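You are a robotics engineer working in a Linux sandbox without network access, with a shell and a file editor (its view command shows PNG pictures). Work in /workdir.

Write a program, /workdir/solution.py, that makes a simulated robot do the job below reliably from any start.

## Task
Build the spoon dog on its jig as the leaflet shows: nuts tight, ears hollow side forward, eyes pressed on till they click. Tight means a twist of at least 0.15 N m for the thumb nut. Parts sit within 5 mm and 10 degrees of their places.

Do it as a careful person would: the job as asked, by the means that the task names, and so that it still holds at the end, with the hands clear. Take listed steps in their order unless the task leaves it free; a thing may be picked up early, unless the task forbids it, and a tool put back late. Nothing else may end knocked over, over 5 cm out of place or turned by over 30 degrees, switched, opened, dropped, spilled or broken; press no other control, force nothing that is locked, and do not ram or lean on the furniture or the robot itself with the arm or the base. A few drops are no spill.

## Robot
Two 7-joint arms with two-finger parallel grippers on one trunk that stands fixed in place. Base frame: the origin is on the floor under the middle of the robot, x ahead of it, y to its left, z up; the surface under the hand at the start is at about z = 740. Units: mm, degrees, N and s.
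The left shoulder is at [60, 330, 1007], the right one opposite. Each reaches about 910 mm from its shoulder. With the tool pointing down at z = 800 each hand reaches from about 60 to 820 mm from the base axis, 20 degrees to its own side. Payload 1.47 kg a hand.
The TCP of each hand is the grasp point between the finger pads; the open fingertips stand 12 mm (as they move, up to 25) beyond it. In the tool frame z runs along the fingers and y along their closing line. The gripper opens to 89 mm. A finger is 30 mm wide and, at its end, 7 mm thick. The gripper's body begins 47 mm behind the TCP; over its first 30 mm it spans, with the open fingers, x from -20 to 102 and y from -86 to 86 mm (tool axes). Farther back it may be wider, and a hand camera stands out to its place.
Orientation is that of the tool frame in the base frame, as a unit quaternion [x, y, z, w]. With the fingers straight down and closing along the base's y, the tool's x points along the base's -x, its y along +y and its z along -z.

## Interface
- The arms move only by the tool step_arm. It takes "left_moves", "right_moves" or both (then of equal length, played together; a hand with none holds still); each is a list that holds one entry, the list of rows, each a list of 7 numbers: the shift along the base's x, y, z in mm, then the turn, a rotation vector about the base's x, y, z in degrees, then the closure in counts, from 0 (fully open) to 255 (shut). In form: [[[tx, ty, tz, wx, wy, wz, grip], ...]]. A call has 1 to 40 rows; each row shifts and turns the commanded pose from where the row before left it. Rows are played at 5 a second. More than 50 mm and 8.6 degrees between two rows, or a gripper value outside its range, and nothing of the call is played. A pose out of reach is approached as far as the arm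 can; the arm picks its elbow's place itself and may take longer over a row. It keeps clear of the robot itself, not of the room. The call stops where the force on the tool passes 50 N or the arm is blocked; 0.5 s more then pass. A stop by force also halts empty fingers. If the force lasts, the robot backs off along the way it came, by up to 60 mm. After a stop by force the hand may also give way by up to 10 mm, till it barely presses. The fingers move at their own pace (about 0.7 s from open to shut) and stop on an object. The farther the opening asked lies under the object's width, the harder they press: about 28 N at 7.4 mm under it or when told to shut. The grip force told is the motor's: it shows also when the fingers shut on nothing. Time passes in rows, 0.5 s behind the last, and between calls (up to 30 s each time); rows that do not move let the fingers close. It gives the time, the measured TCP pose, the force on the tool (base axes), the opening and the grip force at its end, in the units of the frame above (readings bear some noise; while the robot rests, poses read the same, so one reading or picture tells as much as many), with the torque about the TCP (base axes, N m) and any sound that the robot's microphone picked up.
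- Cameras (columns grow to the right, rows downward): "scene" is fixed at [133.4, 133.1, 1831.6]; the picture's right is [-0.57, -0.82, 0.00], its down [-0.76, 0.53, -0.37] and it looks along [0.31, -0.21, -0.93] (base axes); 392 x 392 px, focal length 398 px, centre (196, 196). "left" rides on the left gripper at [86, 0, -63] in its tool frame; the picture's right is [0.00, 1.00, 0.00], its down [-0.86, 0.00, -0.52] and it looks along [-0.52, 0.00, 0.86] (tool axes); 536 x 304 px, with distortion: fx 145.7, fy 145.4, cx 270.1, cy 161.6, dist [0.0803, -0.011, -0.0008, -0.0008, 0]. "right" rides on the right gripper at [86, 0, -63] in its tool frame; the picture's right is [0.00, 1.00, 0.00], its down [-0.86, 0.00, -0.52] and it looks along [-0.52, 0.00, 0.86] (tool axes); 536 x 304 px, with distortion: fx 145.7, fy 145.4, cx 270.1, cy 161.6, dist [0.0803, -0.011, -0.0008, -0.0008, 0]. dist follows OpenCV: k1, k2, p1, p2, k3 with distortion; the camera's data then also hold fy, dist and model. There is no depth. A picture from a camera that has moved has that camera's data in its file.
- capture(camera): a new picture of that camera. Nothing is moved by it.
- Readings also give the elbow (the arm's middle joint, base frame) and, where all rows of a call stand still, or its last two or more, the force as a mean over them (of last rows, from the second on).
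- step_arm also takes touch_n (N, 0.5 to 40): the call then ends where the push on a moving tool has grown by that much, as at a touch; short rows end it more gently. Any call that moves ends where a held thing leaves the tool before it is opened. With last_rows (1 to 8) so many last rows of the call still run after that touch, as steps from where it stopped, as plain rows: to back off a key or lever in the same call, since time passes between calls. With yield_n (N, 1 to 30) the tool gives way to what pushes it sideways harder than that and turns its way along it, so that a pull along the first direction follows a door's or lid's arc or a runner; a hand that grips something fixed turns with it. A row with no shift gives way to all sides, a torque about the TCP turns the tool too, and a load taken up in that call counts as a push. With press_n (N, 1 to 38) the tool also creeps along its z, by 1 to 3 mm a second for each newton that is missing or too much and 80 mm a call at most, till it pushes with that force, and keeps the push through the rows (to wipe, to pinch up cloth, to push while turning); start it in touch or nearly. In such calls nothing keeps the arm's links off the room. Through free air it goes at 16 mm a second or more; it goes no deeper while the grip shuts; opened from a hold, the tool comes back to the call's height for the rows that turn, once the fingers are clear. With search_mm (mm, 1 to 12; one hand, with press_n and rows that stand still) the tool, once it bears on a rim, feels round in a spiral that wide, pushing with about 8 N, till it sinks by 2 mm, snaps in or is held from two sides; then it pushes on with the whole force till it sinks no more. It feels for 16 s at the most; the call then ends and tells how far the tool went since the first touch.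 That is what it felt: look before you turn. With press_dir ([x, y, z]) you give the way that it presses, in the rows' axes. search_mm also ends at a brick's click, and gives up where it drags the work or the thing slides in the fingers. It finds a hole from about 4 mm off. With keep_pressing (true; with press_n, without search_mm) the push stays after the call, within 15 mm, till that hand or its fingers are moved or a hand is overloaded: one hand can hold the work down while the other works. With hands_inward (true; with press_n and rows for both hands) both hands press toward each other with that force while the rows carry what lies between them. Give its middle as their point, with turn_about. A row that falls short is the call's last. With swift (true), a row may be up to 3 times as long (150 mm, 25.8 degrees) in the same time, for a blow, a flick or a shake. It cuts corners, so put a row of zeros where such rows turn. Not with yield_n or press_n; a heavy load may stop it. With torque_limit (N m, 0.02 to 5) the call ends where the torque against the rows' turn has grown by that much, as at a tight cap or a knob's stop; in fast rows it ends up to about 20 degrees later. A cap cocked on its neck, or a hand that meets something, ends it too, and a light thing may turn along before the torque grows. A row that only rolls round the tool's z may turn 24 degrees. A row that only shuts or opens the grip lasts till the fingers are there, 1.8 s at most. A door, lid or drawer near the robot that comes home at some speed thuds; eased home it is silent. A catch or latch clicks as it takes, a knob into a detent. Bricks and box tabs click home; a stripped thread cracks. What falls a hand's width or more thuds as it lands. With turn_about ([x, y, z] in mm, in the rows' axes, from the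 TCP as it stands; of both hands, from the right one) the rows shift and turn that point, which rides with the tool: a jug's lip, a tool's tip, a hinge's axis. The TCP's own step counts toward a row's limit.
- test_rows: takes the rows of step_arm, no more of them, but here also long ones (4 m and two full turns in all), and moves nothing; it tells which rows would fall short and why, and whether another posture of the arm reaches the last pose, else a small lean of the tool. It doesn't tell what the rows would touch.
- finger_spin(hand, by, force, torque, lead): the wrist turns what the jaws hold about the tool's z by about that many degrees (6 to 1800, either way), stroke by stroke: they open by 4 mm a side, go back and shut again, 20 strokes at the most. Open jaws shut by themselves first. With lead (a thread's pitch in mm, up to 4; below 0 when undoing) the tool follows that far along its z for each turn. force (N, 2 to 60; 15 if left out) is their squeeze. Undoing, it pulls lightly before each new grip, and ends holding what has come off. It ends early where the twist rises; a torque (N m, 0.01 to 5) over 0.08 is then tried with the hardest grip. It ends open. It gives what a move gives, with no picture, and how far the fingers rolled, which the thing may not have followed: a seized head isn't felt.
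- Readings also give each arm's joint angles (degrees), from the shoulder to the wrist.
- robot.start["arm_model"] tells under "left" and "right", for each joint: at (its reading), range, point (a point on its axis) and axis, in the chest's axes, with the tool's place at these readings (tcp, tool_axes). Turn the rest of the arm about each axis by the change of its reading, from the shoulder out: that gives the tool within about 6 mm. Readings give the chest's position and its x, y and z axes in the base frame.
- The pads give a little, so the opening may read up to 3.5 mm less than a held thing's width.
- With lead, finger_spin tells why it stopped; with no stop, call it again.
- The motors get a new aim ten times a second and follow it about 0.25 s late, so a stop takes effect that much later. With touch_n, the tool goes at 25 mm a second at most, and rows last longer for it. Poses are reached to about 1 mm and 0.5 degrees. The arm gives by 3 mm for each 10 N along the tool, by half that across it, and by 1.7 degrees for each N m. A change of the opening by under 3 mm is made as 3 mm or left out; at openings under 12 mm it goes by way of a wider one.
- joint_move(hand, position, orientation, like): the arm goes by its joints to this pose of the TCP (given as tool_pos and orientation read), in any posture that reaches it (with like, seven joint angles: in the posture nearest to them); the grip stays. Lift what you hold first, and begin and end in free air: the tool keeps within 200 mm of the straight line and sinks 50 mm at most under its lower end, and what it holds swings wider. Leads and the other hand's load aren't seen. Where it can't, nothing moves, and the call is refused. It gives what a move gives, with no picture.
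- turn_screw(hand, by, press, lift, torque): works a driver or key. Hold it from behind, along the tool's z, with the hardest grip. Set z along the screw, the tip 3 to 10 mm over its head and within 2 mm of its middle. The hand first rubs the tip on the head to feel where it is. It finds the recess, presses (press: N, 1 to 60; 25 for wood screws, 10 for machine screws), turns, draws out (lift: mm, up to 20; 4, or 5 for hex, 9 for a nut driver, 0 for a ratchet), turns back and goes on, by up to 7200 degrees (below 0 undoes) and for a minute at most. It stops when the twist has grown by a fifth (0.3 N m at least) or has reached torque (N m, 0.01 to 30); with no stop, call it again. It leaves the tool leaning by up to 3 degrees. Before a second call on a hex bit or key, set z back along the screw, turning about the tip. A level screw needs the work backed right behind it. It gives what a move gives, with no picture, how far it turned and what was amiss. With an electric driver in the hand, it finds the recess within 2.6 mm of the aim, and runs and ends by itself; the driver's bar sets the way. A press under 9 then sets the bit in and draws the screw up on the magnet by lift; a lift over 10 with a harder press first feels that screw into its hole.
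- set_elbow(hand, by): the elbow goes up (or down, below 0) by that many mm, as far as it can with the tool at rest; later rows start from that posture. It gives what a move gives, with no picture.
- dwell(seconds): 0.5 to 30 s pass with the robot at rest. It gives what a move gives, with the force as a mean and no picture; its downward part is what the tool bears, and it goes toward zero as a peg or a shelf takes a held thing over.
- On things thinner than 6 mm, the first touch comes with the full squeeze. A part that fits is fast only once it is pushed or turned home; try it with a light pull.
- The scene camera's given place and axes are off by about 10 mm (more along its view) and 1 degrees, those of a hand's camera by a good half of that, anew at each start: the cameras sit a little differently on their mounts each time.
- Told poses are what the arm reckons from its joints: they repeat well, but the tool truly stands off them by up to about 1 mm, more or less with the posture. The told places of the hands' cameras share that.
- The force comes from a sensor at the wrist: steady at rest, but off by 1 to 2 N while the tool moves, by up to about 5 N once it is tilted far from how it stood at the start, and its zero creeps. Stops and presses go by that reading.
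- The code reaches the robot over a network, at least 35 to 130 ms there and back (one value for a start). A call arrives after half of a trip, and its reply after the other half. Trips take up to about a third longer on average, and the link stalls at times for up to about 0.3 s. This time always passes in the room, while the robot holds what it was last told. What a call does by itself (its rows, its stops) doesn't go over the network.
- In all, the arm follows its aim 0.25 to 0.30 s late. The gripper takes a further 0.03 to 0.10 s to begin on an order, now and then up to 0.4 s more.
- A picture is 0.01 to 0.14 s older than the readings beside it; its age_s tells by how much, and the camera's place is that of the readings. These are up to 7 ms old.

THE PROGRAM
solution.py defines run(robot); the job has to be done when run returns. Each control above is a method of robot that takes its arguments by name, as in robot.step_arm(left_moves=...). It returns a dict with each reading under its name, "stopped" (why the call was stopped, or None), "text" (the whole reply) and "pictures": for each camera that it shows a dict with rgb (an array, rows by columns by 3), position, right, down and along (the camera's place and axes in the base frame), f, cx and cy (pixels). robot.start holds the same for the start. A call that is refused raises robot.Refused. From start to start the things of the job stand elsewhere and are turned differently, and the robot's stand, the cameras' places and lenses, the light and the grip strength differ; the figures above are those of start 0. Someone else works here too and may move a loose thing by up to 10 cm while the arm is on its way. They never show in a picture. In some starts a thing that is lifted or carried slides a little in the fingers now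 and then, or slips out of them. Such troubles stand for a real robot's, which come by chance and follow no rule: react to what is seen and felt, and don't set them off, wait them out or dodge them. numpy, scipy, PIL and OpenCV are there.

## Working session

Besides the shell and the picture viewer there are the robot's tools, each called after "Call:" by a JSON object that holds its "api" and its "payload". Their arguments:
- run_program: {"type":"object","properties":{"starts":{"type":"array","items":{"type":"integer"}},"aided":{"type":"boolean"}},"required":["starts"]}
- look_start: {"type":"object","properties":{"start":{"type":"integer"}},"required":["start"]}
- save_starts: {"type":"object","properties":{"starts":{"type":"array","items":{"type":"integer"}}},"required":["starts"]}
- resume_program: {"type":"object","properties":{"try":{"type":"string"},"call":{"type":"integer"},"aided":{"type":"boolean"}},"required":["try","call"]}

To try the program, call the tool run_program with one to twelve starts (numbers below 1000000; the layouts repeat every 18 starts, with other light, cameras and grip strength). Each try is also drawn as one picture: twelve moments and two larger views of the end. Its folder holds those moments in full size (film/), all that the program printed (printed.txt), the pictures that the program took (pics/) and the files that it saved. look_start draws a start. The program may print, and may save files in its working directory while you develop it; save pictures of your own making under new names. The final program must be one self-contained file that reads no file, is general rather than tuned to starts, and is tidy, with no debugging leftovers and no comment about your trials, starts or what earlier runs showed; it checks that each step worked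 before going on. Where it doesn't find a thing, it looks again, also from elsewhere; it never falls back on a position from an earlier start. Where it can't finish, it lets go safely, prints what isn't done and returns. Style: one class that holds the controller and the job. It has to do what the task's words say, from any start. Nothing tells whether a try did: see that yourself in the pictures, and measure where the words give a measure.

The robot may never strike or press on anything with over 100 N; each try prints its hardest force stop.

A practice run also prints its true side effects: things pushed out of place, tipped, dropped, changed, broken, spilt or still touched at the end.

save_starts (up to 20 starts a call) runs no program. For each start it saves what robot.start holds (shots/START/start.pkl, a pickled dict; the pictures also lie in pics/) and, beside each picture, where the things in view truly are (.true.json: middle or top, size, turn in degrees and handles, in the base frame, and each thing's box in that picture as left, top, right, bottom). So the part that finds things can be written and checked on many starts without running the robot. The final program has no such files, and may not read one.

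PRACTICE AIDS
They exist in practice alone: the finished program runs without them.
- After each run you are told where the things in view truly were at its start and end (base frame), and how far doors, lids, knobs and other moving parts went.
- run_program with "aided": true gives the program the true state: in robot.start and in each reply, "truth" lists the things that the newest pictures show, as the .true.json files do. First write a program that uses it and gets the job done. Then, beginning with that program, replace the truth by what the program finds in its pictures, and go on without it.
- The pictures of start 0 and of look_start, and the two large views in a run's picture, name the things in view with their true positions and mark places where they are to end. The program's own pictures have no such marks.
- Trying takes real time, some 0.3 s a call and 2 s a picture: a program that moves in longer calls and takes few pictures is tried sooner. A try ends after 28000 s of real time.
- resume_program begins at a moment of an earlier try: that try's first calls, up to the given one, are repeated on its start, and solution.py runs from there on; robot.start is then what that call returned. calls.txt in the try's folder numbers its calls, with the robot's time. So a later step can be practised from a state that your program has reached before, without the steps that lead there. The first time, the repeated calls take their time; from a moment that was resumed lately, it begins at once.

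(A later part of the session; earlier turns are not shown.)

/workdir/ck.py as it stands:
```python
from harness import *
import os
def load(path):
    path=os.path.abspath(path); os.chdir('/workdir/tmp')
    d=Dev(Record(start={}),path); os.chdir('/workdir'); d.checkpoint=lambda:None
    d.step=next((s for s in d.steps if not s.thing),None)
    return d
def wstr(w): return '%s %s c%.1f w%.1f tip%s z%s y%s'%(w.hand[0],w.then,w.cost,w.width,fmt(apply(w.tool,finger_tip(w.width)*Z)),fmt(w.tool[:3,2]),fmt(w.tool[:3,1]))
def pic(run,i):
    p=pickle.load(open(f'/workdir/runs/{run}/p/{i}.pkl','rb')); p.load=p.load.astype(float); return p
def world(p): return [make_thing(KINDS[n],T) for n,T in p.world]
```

Call:
{"api": "run_program", "payload": {"starts": [36,37,38,40,41,42,43,44,45,46,48,49], "aided": true}}

```text
start 36: the program ran to its end; ended at 1978 s after 764 calls; force stops 0; side effects: none; picture: runs/033_start36/film.png
truly, at the start (base frame, mm): spoon spine middle [432.0, 186.0, 759.0], turned 30.0 degrees; spoon tongue middle [475.0, 340.0, 768.0], turned -86.0 degrees; spoon skull middle [381.0, 321.0, 779.0], turned -86.0 degrees; right hind leg middle [489.0, -249.0, 791.0], turned -95.0 degrees; left hind leg middle [714.0, -357.0, 795.0], turned -82.0 degrees; right front leg middle [597.0, -240.0, 791.0], turned -97.0 degrees; left front leg middle [497.0, -359.0, 795.0], turned 66.0 degrees; spoon ear middle [400.0, -175.0, 780.0], turned -90.0 degrees; spoon ear middle [400.0, -225.0, 780.0], turned -90.0 degrees; spoon tail middle [400.0, -286.0, 793.0], turned -90.0 degrees; spacer ring middle [400.0, -330.0, 759.0], turned -90.0 degrees; spacer ring middle [400.0, -375.0, 759.0], turned -90.0 degrees; thumb nut middle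 [600.0, -164.0, 749.0], turned -92.0 degrees; thumb nut middle [282.0, -371.0, 749.0], turned 163.0 degrees; thumb nut middle [605.0, -383.0, 749.0], turned 87.0 degrees; bead eye middle [411.0, -98.0, 746.0], turned -42.0 degrees
truly, at the end (base frame, mm): spoon spine middle [520.0, 54.0, 869.0], turned -90.0 degrees; spoon tongue middle [521.0, 161.0, 884.0], turned -91.0 degrees; spoon skull middle [521.0, 145.0, 895.0], turned -92.0 degrees; right hind leg middle [541.0, -28.0, 803.0], turned -87.0 degrees; left hind leg middle [497.0, -30.0, 807.0], turned -88.0 degrees; right front leg middle [543.0, 84.0, 803.0], turned -92.0 degrees; left front leg middle [497.0, 83.0, 807.0], turned -87.0 degrees; spoon ear middle [505.0, 130.0, 922.0], turned -94.0 degrees; spoon ear middle [536.0, 129.0, 922.0], turned -94.0 degrees; spoon tail middle [519.0, -84.0, 886.0], turned -90.0 degrees; spacer ring middle [520.0, -47.0, 865.0], turned -71.0 degrees; spacer ring middle [520.0, 53.0, 865.0], turned -89.0 degrees; thumb nut middle [520.0, 53.0, 877.0], turned 39.0 degrees; thumb nut middle [520.0, 107.0, 907.0], turned -104.0 degrees; thumb nut middle [520.0, -47.0, 877.0], turned 98.0 degrees; bead eye middle [513.0, 155.0, 904.0], turned -162.0 degrees
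At the left hind leg: the left hand didn't get where it was sent: it fell short.
The spoon dog is built.

start 37: the program ran to its end; ended at 1920 s after 736 calls; force stops 0; side effects: none; picture: runs/033_start37/film.png
truly, at the start (base frame, mm): spoon spine middle [460.0, 311.0, 767.0], turned -89.0 degrees; spoon tongue middle [401.0, 420.0, 768.0], turned -84.0 degrees; spoon skull middle [308.0, 398.0, 779.0], turned -84.0 degrees; right hind leg middle [688.0, -225.0, 791.0], turned 83.0 degrees; left hind leg middle [446.0, -84.0, 795.0], turned 4.0 degrees; right front leg middle [549.0, -133.0, 791.0], turned 93.0 degrees; left front leg middle [473.0, -247.0, 795.0], turned -16.0 degrees; spoon ear middle [350.0, -75.0, 780.0], turned -90.0 degrees; spoon ear middle [350.0, -125.0, 780.0], turned -90.0 degrees; spoon tail middle [350.0, -186.0, 793.0], turned -90.0 degrees; spacer ring middle [350.0, -230.0, 759.0], turned -90.0 degrees; spacer ring middle [350.0, -275.0, 759.0], turned -90.0 degrees; thumb nut middle [262.0, 10.0, 749.0], turned -158.0 degrees; thumb nut middle [426.0, -172.0, 749.0], turned -20.0 degrees; thumb nut middle [558.0, -45.0, 749.0], turned 111.0 degrees; bead eye middle [316.0, -65.0, 756.0], turned 41.0 degrees
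truly, at the end (base frame, mm): spoon spine middle [470.0, 155.0, 869.0], turned -90.0 degrees; spoon tongue middle [470.0, 262.0, 884.0], turned -91.0 degrees; spoon skull middle [469.0, 245.0, 895.0], turned -90.0 degrees; right hind leg middle [492.0, 72.0, 803.0], turned -89.0 degrees; left hind leg middle [448.0, 71.0, 807.0], turned -89.0 degrees; right front leg middle [493.0, 184.0, 803.0], turned -92.0 degrees; left front leg middle [447.0, 184.0, 807.0], turned -88.0 degrees; spoon ear middle [485.0, 230.0, 922.0], turned -89.0 degrees; spoon ear middle [454.0, 230.0, 922.0], turned -90.0 degrees; spoon tail middle [471.0, 17.0, 886.0], turned -90.0 degrees; spacer ring middle [470.0, 54.0, 865.0], turned 107.0 degrees; spacer ring middle [470.0, 154.0, 865.0], turned 77.0 degrees; thumb nut middle [470.0, 208.0, 907.0], turned 126.0 degrees; thumb nut middle [470.0, 154.0, 877.0], turned -19.0 degrees; thumb nut middle [470.0, 54.0, 877.0], turned -146.0 degrees; bead eye middle [461.0, 256.0, 904.0], turned 42.0 degrees
The spoon dog is built.

start 38: the program ran to its end; ended at 1981 s after 771 calls; force stops 0; side effects: none; picture: runs/033_start38/film.png
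truly, at the start (base frame, mm): spoon spine middle [663.0, 330.0, 762.0], turned -13.0 degrees; spoon tongue middle [512.0, 399.0, 768.0], turned -90.0 degrees; spoon skull middle [417.0, 388.0, 779.0], turned -90.0 degrees; right hind leg middle [628.0, -138.0, 791.0], turned 80.0 degrees; left hind leg middle [746.0, -189.0, 795.0], turned 174.0 degrees; right front leg middle [785.0, -284.0, 791.0], turned -174.0 degrees; left front leg middle [567.0, -288.0, 795.0], turned 90.0 degrees; spoon ear middle [450.0, -125.0, 780.0], turned -90.0 degrees; spoon ear middle [450.0, -175.0, 780.0], turned -90.0 degrees; spoon tail middle [450.0, -236.0, 793.0], turned -90.0 degrees; spacer ring middle [450.0, -280.0, 759.0], turned -90.0 degrees; spacer ring middle [450.0, -325.0, 759.0], turned -90.0 degrees; thumb nut middle [579.0, 53.0, 761.0], turned -44.0 degrees; thumb nut middle [333.0, -278.0, 749.0], turned -72.0 degrees; thumb nut middle [438.0, 37.0, 749.0], turned 175.0 degrees; bead eye middle [692.0, -258.0, 746.0], turned 133.0 degrees
truly, at the end (base frame, mm): spoon spine middle [570.0, 105.0, 869.0], turned -90.0 degrees; spoon tongue middle [572.0, 211.0, 884.0], turned -92.0 degrees; spoon skull middle [572.0, 195.0, 895.0], turned -92.0 degrees; right hind leg middle [591.0, 22.0, 803.0], turned -87.0 degrees; left hind leg middle [548.0, 20.0, 807.0], turned -88.0 degrees; right front leg middle [590.0, 136.0, 803.0], turned -87.0 degrees; left front leg middle [548.0, 135.0, 807.0], turned -90.0 degrees; spoon ear middle [556.0, 180.0, 922.0], turned -92.0 degrees; spoon ear middle [587.0, 178.0, 922.0], turned -92.0 degrees; spoon tail middle [571.0, -33.0, 886.0], turned -90.0 degrees; spacer ring middle [570.0, 3.0, 865.0], turned -168.0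 degrees; spacer ring middle [570.0, 103.0, 865.0], turned -90.0 degrees; thumb nut middle [570.0, 103.0, 877.0], turned 145.0 degrees; thumb nut middle [570.0, 3.0, 877.0], turned -41.0 degrees; thumb nut middle [570.0, 157.0, 907.0], turned -173.0 degrees; bead eye middle [564.0, 205.0, 904.0], turned 163.0 degrees
The spoon dog is built.

start 40: the program ran to its end; ended at 2317 s after 976 calls; force stops 0; side effects: none; picture: runs/033_start40/film.png
truly, at the start (base frame, mm): spoon spine middle [756.0, 534.0, 761.0], turned -161.0 degrees; spoon tongue middle [560.0, 476.0, 768.0], turned -87.0 degrees; spoon skull middle [466.0, 459.0, 779.0], turned -87.0 degrees; right hind leg middle [594.0, -98.0, 791.0], turned -91.0 degrees; left hind leg middle [704.0, -94.0, 795.0], turned 7.0 degrees; right front leg middle [877.0, -126.0, 791.0], turned 154.0 degrees; left front leg middle [653.0, -219.0, 795.0], turned 92.0 degrees; spoon ear middle [505.0, -4.0, 780.0], turned -90.0 degrees; spoon ear middle [504.0, -54.0, 780.0], turned -90.0 degrees; spoon tail middle [504.0, -115.0, 793.0], turned -90.0 degrees; spacer ring middle [503.0, -159.0, 759.0], turned -90.0 degrees; spacer ring middle [503.0, -204.0, 759.0], turned -90.0 degrees; thumb nut middle [457.0, 259.0, 749.0], turned 26.0 degrees; thumb nut middle [692.0, 34.0, 752.0], turned -166.0 degrees; thumb nut middle [436.0, 131.0, 749.0], turned -151.0 degrees; bead eye middle [496.0, 76.0, 746.0], turned -174.0 degrees
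truly, at the end (base frame, mm): spoon spine middle [620.0, 205.0, 869.0], turned -90.0 degrees; spoon tongue middle [620.0, 312.0, 884.0], turned -90.0 degrees; spoon skull middle [620.0, 296.0, 895.0], turned -91.0 degrees; right hind leg middle [640.0, 122.0, 803.0], turned -87.0 degrees; left hind leg middle [597.0, 121.0, 807.0], turned -88.0 degrees; right front leg middle [642.0, 235.0, 803.0], turned -92.0 degrees; left front leg middle [598.0, 235.0, 807.0], turned -91.0 degrees; spoon ear middle [504.0, -6.0, 780.0], turned -91.0 degrees; spoon ear middle [504.0, -56.0, 780.0], turned -91.0 degrees; thumb nut middle [620.0, 203.0, 877.0], turned -143.0 degrees; thumb nut middle [613.0, 272.0, 906.0], turned -151.0 degrees; thumb nut middle [620.0, 103.0, 877.0], turned -92.0 degrees; bead eye middle [496.0, 76.0, 746.0], turned -174.0 degrees; spoon board middle [560.0, 493.0, 768.0], turned -87.0 degrees
At the right front leg: the right front leg slipped out of the fingers.
At the left front leg: the left front leg slipped out of the fingers.
At the neck nut: the nut slipped out of the fingers.
At the neck nut: no nut is to be seen.
At the neck nut: no nut is to be seen.
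At the neck nut: no nut is to be seen.
Stopped: the neck nut can't be mounted: no nut is to be seen.
Not done: neck nut, left eye, right eye, left ear, right ear.

start 41: the program ran to its end; ended at 2673 s after 1071 calls; force stops 0; side effects: none; picture: runs/033_start41/film.png
truly, at the start (base frame, mm): spoon spine middle [548.0, 147.0, 791.0], turned 137.0 degrees; spoon tongue middle [514.0, 333.0, 768.0], turned -91.0 degrees; spoon skull middle [419.0, 322.0, 779.0], turned -91.0 degrees; right hind leg middle [546.0, -189.0, 791.0], turned -3.0 degrees; left hind leg middle [563.0, -347.0, 795.0], turned 95.0 degrees; right front leg middle [765.0, -368.0, 791.0], turned -125.0 degrees; left front leg middle [732.0, -249.0, 795.0], turned -30.0 degrees; spoon ear middle [450.0, -175.0, 780.0], turned -90.0 degrees; spoon ear middle [450.0, -225.0, 780.0], turned -90.0 degrees; spoon tail middle [450.0, -286.0, 793.0], turned -90.0 degrees; spacer ring middle [450.0, -330.0, 759.0], turned -90.0 degrees; spacer ring middle [450.0, -375.0, 759.0], turned -90.0 degrees; thumb nut middle [585.0, 10.0, 761.0], turned 54.0 degrees; thumb nut middle [626.0, -87.0, 761.0], turned 87.0 degrees; thumb nut middle [537.0, -125.0, 749.0], turned 127.0 degrees; bead eye middle [407.0, -57.0, 746.0], turned 130.0 degrees
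truly, at the end (base frame, mm): spoon spine middle [570.0, 54.0, 869.0], turned -90.0 degrees; spoon tongue middle [571.0, 162.0, 884.0], turned -91.0 degrees; spoon skull middle [571.0, 145.0, 895.0], turned -91.0 degrees; right hind leg middle [591.0, -28.0, 803.0], turned -87.0 degrees; left hind leg middle [548.0, -29.0, 807.0], turned -89.0 degrees; right front leg middle [592.0, 85.0, 803.0], turned -90.0 degrees; left front leg middle [547.0, 84.0, 807.0], turned -88.0 degrees; spoon ear middle [556.0, 130.0, 922.0], turned -89.0 degrees; spoon ear middle [586.0, 129.0, 922.0], turned -91.0 degrees; spoon tail middle [570.0, -83.0, 886.0], turned -90.0 degrees; spacer ring middle [569.0, -47.0, 865.0], turned -146.0 degrees; spacer ring middle [570.0, 53.0, 865.0], turned -180.0 degrees; thumb nut middle [570.0, -47.0, 877.0], turned -162.0 degrees; thumb nut middle [570.0, 53.0, 877.0], turned 69.0 degrees; thumb nut middle [570.0, 107.0, 907.0], turned 179.0 degrees; bead eye middle [580.0, 155.0, 904.0], turned 124.0 degrees
At the neck nut: the nut slipped out of the fingers.
At the neck nut: the nut slipped out of the fingers.
At the neck nut: no room for the fingers at the nut.
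At the neck nut: no room for the fingers at the nut.
At the neck nut: no room for the fingers at the nut.
At the neck nut: the fingers didn't close on the nut.
At the neck nut: no room for the fingers at the nut.
At the neck nut: the fingers met something at the nut.
At the left eye: the eye slipped out of the fingers.
The spoon dog is built.

start 42: the program ran to its end; ended at 2470 s after 987 calls; force stops 0; side effects: none; picture: runs/033_start42/film.png
truly, at the start (base frame, mm): spoon spine middle [589.0, 203.0, 791.0], turned 39.0 degrees; spoon tongue middle [571.0, 383.0, 768.0], turned -94.0 degrees; spoon skull middle [475.0, 377.0, 779.0], turned -94.0 degrees; right hind leg middle [598.0, -198.0, 791.0], turned -76.0 degrees; left hind leg middle [845.0, -240.0, 795.0], turned -55.0 degrees; right front leg middle [692.0, -208.0, 791.0], turned -94.0 degrees; left front leg middle [642.0, -79.0, 795.0], turned 28.0 degrees; spoon ear middle [510.0, -131.0, 780.0], turned -92.0 degrees; spoon ear middle [508.0, -181.0, 780.0], turned -92.0 degrees; spoon tail middle [506.0, -243.0, 793.0], turned -92.0 degrees; spacer ring middle [504.0, -286.0, 759.0], turned -92.0 degrees; spacer ring middle [503.0, -331.0, 759.0], turned -92.0 degrees; thumb nut middle [426.0, -50.0, 749.0], turned -151.0 degrees; thumb nut middle [523.0, -88.0, 751.0], turned 89.0 degrees; thumb nut middle [380.0, -127.0, 749.0], turned -107.0 degrees; fittings board middle [476.0, -225.0, 750.0], turned -92.0 degrees
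truly, at the end (base frame, mm): spoon spine middle [619.0, 105.0, 869.0], turned -89.0 degrees; spoon tongue middle [618.0, 212.0, 884.0], turned -89.0 degrees; spoon skull middle [619.0, 195.0, 895.0], turned -90.0 degrees; right hind leg middle [641.0, 23.0, 803.0], turned -86.0 degrees; left hind leg middle [599.0, 22.0, 807.0], turned -91.0 degrees; right front leg middle [640.0, 136.0, 803.0], turned -89.0 degrees; left front leg middle [597.0, 134.0, 807.0], turned -88.0 degrees; spoon ear middle [634.0, 179.0, 922.0], turned -90.0 degrees; spoon ear middle [604.0, 179.0, 922.0], turned -90.0 degrees; spoon tail middle [621.0, -33.0, 886.0], turned -89.0 degrees; spacer ring middle [621.0, 3.0, 865.0], turned 135.0 degrees; spacer ring middle [620.0, 103.0, 865.0], turned -76.0 degrees; thumb nut middle [620.0, 3.0, 877.0], turned 171.0 degrees; thumb nut middle [619.0, 157.0, 907.0], turned 90.0 degrees; thumb nut middle [619.0, 103.0, 877.0], turned -152.0 degrees; bead eye middle [628.0, 205.0, 904.0], turned -47.0 degrees
At the tail: the tail stays -3.1 mm off its seat.
At the tail: the tail stays -3.3 mm off its seat.
At the tail: the tail stays -3.4 mm off its seat.
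At the tail: the tail stays -3.6 mm off its seat.
At the tail: the tail was put down.
At the tail: the spine isn't as it should be.
At the tail: the spine isn't as it should be.
At the tail: the right hand didn't get where it was sent: stopped in row 10 (right hand): the arm was blocked (arm near the robot's body); the commanded pose is now the measured one.
The spoon dog is built.

start 43: the program ran to its end; ended at 2191 s after 894 calls; force stops 0; side effects: none; picture: runs/033_start43/film.png
truly, at the start (base frame, mm): spoon spine middle [453.0, 170.0, 791.0], turned 176.0 degrees; spoon tongue middle [436.0, 499.0, 768.0], turned -90.0 degrees; spoon skull middle [341.0, 487.0, 779.0], turned -90.0 degrees; right hind leg middle [487.0, -71.0, 791.0], turned -91.0 degrees; left hind leg middle [747.0, -115.0, 795.0], turned -48.0 degrees; right front leg middle [586.0, -93.0, 791.0], turned -97.0 degrees; left front leg middle [498.0, -213.0, 795.0], turned -85.0 degrees; spoon ear middle [400.0, -25.0, 780.0], turned -90.0 degrees; spoon ear middle [400.0, -75.0, 780.0], turned -90.0 degrees; spoon tail middle [400.0, -136.0, 793.0], turned -90.0 degrees; spacer ring middle [400.0, -180.0, 759.0], turned -90.0 degrees; spacer ring middle [400.0, -225.0, 759.0], turned -90.0 degrees; thumb nut middle [701.0, -204.0, 749.0], turned 89.0 degrees; thumb nut middle [362.0, 106.0, 749.0], turned 84.0 degrees; thumb nut middle [375.0, 53.0, 749.0], turned 129.0 degrees; bead eye middle [293.0, -264.0, 746.0], turned -148.0 degrees
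truly, at the end (base frame, mm): spoon spine middle [520.0, 205.0, 869.0], turned -90.0 degrees; spoon tongue middle [520.0, 312.0, 884.0], turned -90.0 degrees; spoon skull middle [519.0, 295.0, 895.0], turned -90.0 degrees; right hind leg middle [541.0, 122.0, 803.0], turned -88.0 degrees; left hind leg middle [498.0, 121.0, 807.0], turned -89.0 degrees; right front leg middle [542.0, 234.0, 803.0], turned -92.0 degrees; left front leg middle [497.0, 235.0, 807.0], turned -89.0 degrees; spoon ear middle [504.0, 280.0, 922.0], turned -87.0 degrees; spoon ear middle [535.0, 279.0, 922.0], turned -90.0 degrees; spoon tail middle [522.0, 67.0, 886.0], turned -90.0 degrees; spacer ring middle [520.0, 103.0, 865.0], turned -10.0 degrees; spacer ring middle [519.0, 203.0, 865.0], turned -90.0 degrees; thumb nut middle [520.0, 103.0, 877.0], turned -109.0 degrees; thumb nut middle [519.0, 257.0, 907.0], turned -109.0 degrees; thumb nut middle [520.0, 203.0, 877.0], turned -119.0 degrees; bead eye middle [511.0, 305.0, 904.0], turned -59.0 degrees
At the left front leg: the left front leg isn't where it was.
At the hip nut: the hip nut's thread hasn't caught.
At the neck nut: the nut isn't where it was.
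The spoon dog is built.

start 44: the program ran to its end; ended at 719 s after 365 calls; force stops 0; side effects: sd front left on the floor; picture: runs/033_start44/film.png
truly, at the start (base frame, mm): spoon spine middle [446.0, 225.0, 758.0], turned 57.0 degrees; spoon tongue middle [516.0, 441.0, 768.0], turned -86.0 degrees; spoon skull middle [422.0, 422.0, 779.0], turned -86.0 degrees; right hind leg middle [558.0, -126.0, 791.0], turned -78.0 degrees; left hind leg middle [704.0, -263.0, 795.0], turned -39.0 degrees; right front leg middle [692.0, -139.0, 791.0], turned 52.0 degrees; left front leg middle [569.0, -267.0, 795.0], turned -93.0 degrees; spoon ear middle [434.0, -26.0, 780.0], turned -92.0 degrees; spoon ear middle [432.0, -76.0, 780.0], turned -92.0 degrees; spoon tail middle [430.0, -137.0, 793.0], turned -92.0 degrees; spacer ring middle [429.0, -181.0, 759.0], turned -92.0 degrees; spacer ring middle [427.0, -226.0, 759.0], turned -92.0 degrees; thumb nut middle [522.0, 10.0, 761.0], turned -69.0 degrees; thumb nut middle [547.0, 63.0, 761.0], turned -7.0 degrees; thumb nut middle [360.0, -39.0, 759.0], turned -93.0 degrees; bead eye middle [497.0, -164.0, 746.0], turned -91.0 degrees
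truly, at the end (base frame, mm): spoon spine middle [570.0, 155.0, 869.0], turned -90.0 degrees; spoon tongue middle [516.0, 441.0, 768.0], turned -86.0 degrees; spoon skull middle [422.0, 422.0, 779.0], turned -86.0 degrees; right hind leg middle [592.0, 72.0, 803.0], turned -90.0 degrees; left hind leg middle [704.0, -263.0, 795.0], turned -39.0 degrees; right front leg middle [592.0, 185.0, 803.0], turned -91.0 degrees; left front leg middle [189.0, -514.0, 16.0], turned 47.0 degrees; spoon ear middle [434.0, -26.0, 780.0], turned -92.0 degrees; spoon ear middle [432.0, -76.0, 780.0], turned -92.0 degrees; spoon tail middle [430.0, -137.0, 793.0], turned -92.0 degrees; spacer ring middle [429.0, -181.0, 759.0], turned -92.0 degrees; spacer ring middle [427.0, -226.0, 759.0], turned -92.0 degrees; thumb nut middle [445.0, 140.0, 749.0], turned -174.0 degrees; thumb nut middle [405.0, 163.0, 749.0], turned -138.0 degrees; thumb nut middle [360.0, -39.0, 759.0], turned -93.0 degrees; spoon board middle [515.0, 457.0, 768.0], turned -86.0 degrees
At the spine: the nut slipped out of the fingers.
At the left front leg: no left front leg is to be seen.
At the left front leg: no left front leg is to be seen.
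At the left front leg: no left front leg is to be seen.
Stopped: the left front leg can't be mounted: no left front leg is to be seen.
Not done: left front leg, left hind leg, shoulder spacer, hip spacer, shoulder nut, hip nut, tail, tongue, skull, neck nut, left eye, right eye, left ear, right ear.

start 45: the program ran to its end; ended at 2109 s after 833 calls; force stops 0; side effects: none; picture: runs/033_start45/film.png
truly, at the start (base frame, mm): spoon spine middle [434.0, 6.0, 766.0], turned -146.0 degrees; spoon tongue middle [455.0, 273.0, 768.0], turned -83.0 degrees; spoon skull middle [363.0, 249.0, 779.0], turned -83.0 degrees; right hind leg middle [350.0, -111.0, 791.0], turned 27.0 degrees; left hind leg middle [741.0, -324.0, 795.0], turned -141.0 degrees; right front leg middle [518.0, -223.0, 791.0], turned 60.0 degrees; left front leg middle [563.0, -395.0, 795.0], turned -171.0 degrees; spoon ear middle [394.0, -215.0, 780.0], turned -87.0 degrees; spoon ear middle [397.0, -265.0, 780.0], turned -87.0 degrees; spoon tail middle [400.0, -326.0, 793.0], turned -87.0 degrees; spacer ring middle [402.0, -370.0, 759.0], turned -87.0 degrees; spacer ring middle [404.0, -415.0, 759.0], turned -87.0 degrees; thumb nut middle [521.0, -137.0, 761.0], turned -52.0 degrees; thumb nut middle [355.0, -374.0, 759.0], turned -177.0 degrees; thumb nut middle [355.0, -311.0, 759.0], turned 40.0 degrees; bead eye middle [275.0, -265.0, 746.0], turned -103.0 degrees
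truly, at the end (base frame, mm): spoon spine middle [520.0, 4.0, 869.0], turned -90.0 degrees; spoon tongue middle [518.0, 111.0, 884.0], turned -89.0 degrees; spoon skull middle [519.0, 94.0, 895.0], turned -88.0 degrees; right hind leg middle [541.0, -78.0, 803.0], turned -87.0 degrees; left hind leg middle [498.0, -80.0, 807.0], turned -88.0 degrees; right front leg middle [542.0, 34.0, 803.0], turned -91.0 degrees; left front leg middle [497.0, 34.0, 807.0], turned -88.0 degrees; spoon ear middle [535.0, 79.0, 922.0], turned -88.0 degrees; spoon ear middle [503.0, 78.0, 922.0], turned -87.0 degrees; spoon tail middle [521.0, -134.0, 886.0], turned -90.0 degrees; spacer ring middle [520.0, -97.0, 865.0], turned 17.0 degrees; spacer ring middle [520.0, 3.0, 865.0], turned 91.0 degrees; thumb nut middle [520.0, -97.0, 877.0], turned -119.0 degrees; thumb nut middle [520.0, 3.0, 877.0], turned 4.0 degrees; thumb nut middle [520.0, 57.0, 907.0], turned -149.0 degrees; bead eye middle [527.0, 105.0, 904.0], turned -176.0 degrees
At the left eye: the left hand didn't get where it was sent: it fell short.
The spoon dog is built.

start 46: the program ran to its end; ended at 2207 s after 888 calls; force stops 0; side effects: none; picture: runs/033_start46/film.png
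truly, at the start (base frame, mm): spoon spine middle [566.0, 208.0, 760.0], turned 20.0 degrees; spoon tongue middle [617.0, 530.0, 768.0], turned -95.0 degrees; spoon skull middle [521.0, 525.0, 779.0], turned -95.0 degrees; right hind leg middle [647.0, 37.0, 791.0], turned -2.0 degrees; left hind leg middle [895.0, -106.0, 795.0], turned 147.0 degrees; right front leg middle [767.0, -29.0, 791.0], turned -94.0 degrees; left front leg middle [722.0, -154.0, 795.0], turned -153.0 degrees; spoon ear middle [550.0, 25.0, 780.0], turned -90.0 degrees; spoon ear middle [550.0, -25.0, 780.0], turned -90.0 degrees; spoon tail middle [550.0, -86.0, 793.0], turned -90.0 degrees; spacer ring middle [550.0, -130.0, 759.0], turned -90.0 degrees; spacer ring middle [550.0, -175.0, 759.0], turned -90.0 degrees; thumb nut middle [447.0, -131.0, 749.0], turned 95.0 degrees; thumb nut middle [512.0, 21.0, 759.0], turned 5.0 degrees; thumb nut middle [449.0, 104.0, 749.0], turned 46.0 degrees; bead eye middle [426.0, -204.0, 746.0], turned -139.0 degrees
truly, at the end (base frame, mm): spoon spine middle [670.0, 254.0, 869.0], turned -90.0 degrees; spoon tongue middle [670.0, 361.0, 884.0], turned -90.0 degrees; spoon skull middle [670.0, 344.0, 895.0], turned -90.0 degrees; right hind leg middle [691.0, 171.0, 803.0], turned -88.0 degrees; left hind leg middle [648.0, 170.0, 807.0], turned -88.0 degrees; right front leg middle [692.0, 284.0, 803.0], turned -91.0 degrees; left front leg middle [648.0, 284.0, 807.0], turned -89.0 degrees; spoon ear middle [686.0, 329.0, 922.0], turned -87.0 degrees; spoon ear middle [655.0, 328.0, 922.0], turned -88.0 degrees; spoon tail middle [671.0, 116.0, 886.0], turned -90.0 degrees; spacer ring middle [670.0, 152.0, 865.0], turned 149.0 degrees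; spacer ring middle [670.0, 253.0, 865.0], turned -104.0 degrees; thumb nut middle [670.0, 153.0, 877.0], turned 121.0 degrees; thumb nut middle [670.0, 253.0, 877.0], turned 108.0 degrees; thumb nut middle [670.0, 307.0, 907.0], turned -176.0 degrees; bead eye middle [679.0, 354.0, 904.0], turned 28.0 degrees
At the left hind leg: the left hind leg slipped out of the fingers.
At the left hind leg: the left hind leg has slid in the fingers.
At the left hind leg: the left hind leg was put down.
At the right ear: the ear was put down.
The spoon dog is built.

start 48: the program ran to its end; ended at 2018 s after 808 calls; force stops 0; side effects: none; picture: runs/033_start48/film.png
truly, at the start (base frame, mm): spoon spine middle [575.0, 285.0, 756.0], turned 87.0 degrees; spoon tongue middle [391.0, 385.0, 768.0], turned -87.0 degrees; spoon skull middle [297.0, 367.0, 779.0], turned -87.0 degrees; right hind leg middle [437.0, -202.0, 791.0], turned -95.0 degrees; left hind leg middle [715.0, -278.0, 795.0], turned -6.0 degrees; right front leg middle [535.0, -128.0, 791.0], turned -126.0 degrees; left front leg middle [476.0, -322.0, 795.0], turned -128.0 degrees; spoon ear middle [353.0, -140.0, 780.0], turned -89.0 degrees; spoon ear middle [354.0, -190.0, 780.0], turned -89.0 degrees; spoon tail middle [355.0, -251.0, 793.0], turned -89.0 degrees; spacer ring middle [356.0, -295.0, 759.0], turned -89.0 degrees; spacer ring middle [357.0, -340.0, 759.0], turned -89.0 degrees; thumb nut middle [380.0, 30.0, 749.0], turned -49.0 degrees; thumb nut middle [390.0, -34.0, 749.0], turned -129.0 degrees; thumb nut middle [245.0, -171.0, 749.0], turned -116.0 degrees; bead eye middle [269.0, -39.0, 746.0], turned 47.0 degrees
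truly, at the end (base frame, mm): spoon spine middle [470.0, 105.0, 869.0], turned -90.0 degrees; spoon tongue middle [469.0, 212.0, 884.0], turned -89.0 degrees; spoon skull middle [469.0, 195.0, 895.0], turned -89.0 degrees; right hind leg middle [490.0, 22.0, 803.0], turned -87.0 degrees; left hind leg middle [447.0, 20.0, 807.0], turned -88.0 degrees; right front leg middle [491.0, 135.0, 803.0], turned -89.0 degrees; left front leg middle [447.0, 134.0, 807.0], turned -88.0 degrees; spoon ear middle [486.0, 179.0, 922.0], turned -89.0 degrees; spoon ear middle [455.0, 180.0, 922.0], turned -87.0 degrees; spoon tail middle [470.0, -33.0, 886.0], turned -90.0 degrees; spacer ring middle [470.0, 3.0, 865.0], turned -43.0 degrees; spacer ring middle [470.0, 103.0, 865.0], turned 91.0 degrees; thumb nut middle [470.0, 103.0, 877.0], turned -95.0 degrees; thumb nut middle [470.0, 157.0, 907.0], turned 129.0 degrees; thumb nut middle [470.0, 3.0, 877.0], turned -56.0 degrees; bead eye middle [478.0, 205.0, 904.0], turned -149.0 degrees
At the neck nut: no room for the fingers at the nut.
At the right eye: the right eye stays 3.4 mm off its seat.
The spoon dog is built.

start 49: the program ran to its end; ended at 2076 s after 806 calls; force stops 0; side effects: none; picture: runs/033_start49/film.png
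truly, at the start (base frame, mm): spoon spine middle [342.0, 27.0, 756.0], turned -75.0 degrees; spoon tongue middle [410.0, 281.0, 768.0], turned -90.0 degrees; spoon skull middle [315.0, 269.0, 779.0], turned -90.0 degrees; right hind leg middle [460.0, -299.0, 791.0], turned -91.0 degrees; left hind leg middle [722.0, -326.0, 795.0], turned -4.0 degrees; right front leg middle [627.0, -264.0, 791.0], turned -90.0 degrees; left front leg middle [465.0, -419.0, 795.0], turned -84.0 degrees; spoon ear middle [347.0, -245.0, 780.0], turned -89.0 degrees; spoon ear middle [348.0, -295.0, 780.0], turned -89.0 degrees; spoon tail middle [348.0, -356.0, 793.0], turned -89.0 degrees; spacer ring middle [349.0, -400.0, 759.0], turned -89.0 degrees; spacer ring middle [349.0, -445.0, 759.0], turned -89.0 degrees; thumb nut middle [250.0, -53.0, 749.0], turned 35.0 degrees; thumb nut middle [517.0, -113.0, 761.0], turned 8.0 degrees; thumb nut middle [388.0, -177.0, 749.0], turned 4.0 degrees; bead eye middle [404.0, -455.0, 746.0], turned -139.0 degrees
truly, at the end (base frame, mm): spoon spine middle [470.0, 5.0, 869.0], turned -90.0 degrees; spoon tongue middle [470.0, 112.0, 884.0], turned -90.0 degrees; spoon skull middle [470.0, 95.0, 895.0], turned -90.0 degrees; right hind leg middle [491.0, -78.0, 803.0], turned -87.0 degrees; left hind leg middle [448.0, -79.0, 807.0], turned -89.0 degrees; right front leg middle [491.0, 36.0, 803.0], turned -88.0 degrees; left front leg middle [448.0, 34.0, 807.0], turned -89.0 degrees; spoon ear middle [454.0, 80.0, 922.0], turned -87.0 degrees; spoon ear middle [485.0, 80.0, 922.0], turned -88.0 degrees; spoon tail middle [471.0, -133.0, 886.0], turned -90.0 degrees; spacer ring middle [470.0, -97.0, 865.0], turned -59.0 degrees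; spacer ring middle [470.0, 3.0, 865.0], turned 1.0 degrees; thumb nut middle [470.0, 3.0, 877.0], turned 47.0 degrees; thumb nut middle [470.0, 57.0, 907.0], turned 38.0 degrees; thumb nut middle [470.0, -97.0, 877.0], turned 77.0 degrees; bead eye middle [461.0, 105.0, 904.0], turned 72.0 degrees
At the left hind leg: the left hind leg isn't where it was.
At the tongue: no clear way for the right hand.
The spoon dog is built.
```

```bash
cd /workdir
W=200 X="agree\|elbow\|board\|watch\|peck\|down\|closed\|at grasp\|truth\|align\|inspect" ./lg 033_start44 60 45; cat > tmp/t2.py <<'E'
import sys,glob,pickle,numpy as np
from ck import *
run,name=sys.argv[1:3]; last=None
for i in range(len(glob.glob(f'runs/{run}/p/*.pkl'))):
    p=pic(run,i); x=[(x['centre'],x.get('tilt')) for x in (p.truth or []) if name in x['name']]
    if x and x!=last: print(p.n,i,p.tag,x); last=x
E
./py tmp/t2.py 033_start44 "left front"
```

```text
[68 p26] found ((nut 0.75 [547 63.0 761]) (nut 0.73 [523 10.0 761]) (left hind leg 0.69 [705 -263 795]) (spine 0.68 [446 226 759]) (nut 0.68 [360 -40.0 759]) (right hind leg 0.67 [558 -126 791]) (righ
[68 p26] found ((eye 0.83 [644 -61.0 747]) (eye 0.80 [497 -163 747]))
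[74 p28] heard thud, thud
[90 p35] found ()
[90 p35] found ()
[90 p35] ===== spine
[98 p38] locate nut 0.69 was 0.75 [0.4 -0.6 -1.0 -0.1 -0.2 0.0]
[101 p38] lift 4 3.46 5.12 12.00
[103 p38] stopped step_arm stopped in row 6 (left hand): the held thing left the tool; the commanded pose is now the measured one
[104 p38] TROUBLE the nut slipped out of the fingers
[112 p42] found ((nut 0.68 [406 162 749]))
[118 p45] closely nut 0.68 0.68 [405 163 749] up [0.0 0.0 -1.0] moved 0.73
[128 p48] locate nut 0.68 was 0.73 [0.2 -0.2 0.1 -0.1 -0.2 0.4]
[131 p48] lift 0 6.63 6.63 12.00
[140 p50] blocked travel the left hand didn't get where it was sent: it fell short
[143 p51] in hand nut 0 0 0.62 175 [-0.3 -0.0 -0.1] [-0.6 -0.4 -0.1]
[147 p51] way spine left mount 8.02 width 5.80 tip [0.0 7.8 25.8] z [0.0 1.0 -0.3] leans (20 75)
[157 p54] locate spine 0.62 was 0.68 [0.4 0.8 5.3 0.4 2.4 0.3]
[160 p54] lift 0 5.89 5.89 12.00
[161 p54] --- mount
[173 p59] in hand spine 0 0 0.69 2381 [0.1 -0.2 -0.2] [-0.2 0.1 -0.1]
[176 p59]   in after 1 spine [0.1 -0.1 1.4]
[183 p61] ===== right front leg
[183 p61] way right front leg left mount 8.30 width 2.40 tip [1.7 30.1 63.4] z [0.1 -0.3 -1.0] leans (15 16)
[191 p64] locate right front leg 0.71 was 0.66 [-0.2 0.4 -0.2 -0.1 0.2 -0.4]
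[194 p64] lift 0 7.78 7.78 12.00
[195 p64] --- mount
[207 p69] in hand right front leg 0 0 0.68 883 [-0.0 0.1 -0.4] [0.3 -0.3 0.2]
[210 p69]   in after 1 right front leg [-0.3 -0.4 22.7]
[217 p71] ===== right hind leg
[217 p71] way right hind leg right mount 4.30 width 15.70 tip [-8.1 -8.1 97.0] z [-0.0 -0.0 -1.0] leans (0 0)
[225 p74] locate right hind leg 0.63 was 0.67 [-0.4 -0.2 -0.3 -0.0 0.1 -0.1]
[228 p74] lift 0 7.66 7.66 12.00
[229 p74] --- mount
[230 p74] tight right 7.20 [270 284] 284.25
[245 p79] in hand right hind leg 0 0 0.62 1189 [-0.2 -0.1 -0.7] [0.1 -0.1 0.3]
[248 p79]   in after 1 right hind leg [-0.0 0.1 23.1]
[255 p81] ===== left front leg
[264 p85] found ()
[264 p85] tight left -29.21 [0.0 50.4] 323.41
[292 p97] found ()
[292 p97] found ()
[292 p97] found ()
[292 p97] TROUBLE no left front leg is to be seen
[301 p101] found ()
5 0  [([569.0, -267.0, 795.0], 0)]
76 28  [([193.0, -508.0, 24.0], 98)]
78 29  [([189.0, -514.0, 16.0], 103)]
```

```bash
cd /workdir; ls; wc -l src/*.py
```

```text
__pycache__
bak
build.py
ck.py
cl
dev.py
dog.py
ed.py
final.py
harness.py
kin.py
lg
lib.py
mock.py
pics
py
rs
runs
shots
solution.py
src
start0
stat.py
tmp
    81 src/a_head.py
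   103 src/b_mesh.py
   177 src/c_hand.py
   213 src/d_models.py
   297 src/e_fit.py
   432 src/f_find.py
   157 src/g_grasp.py
   523 src/h_robot.py
   230 src/i_plan.py
   579 src/j_job.py
  2792 total
```

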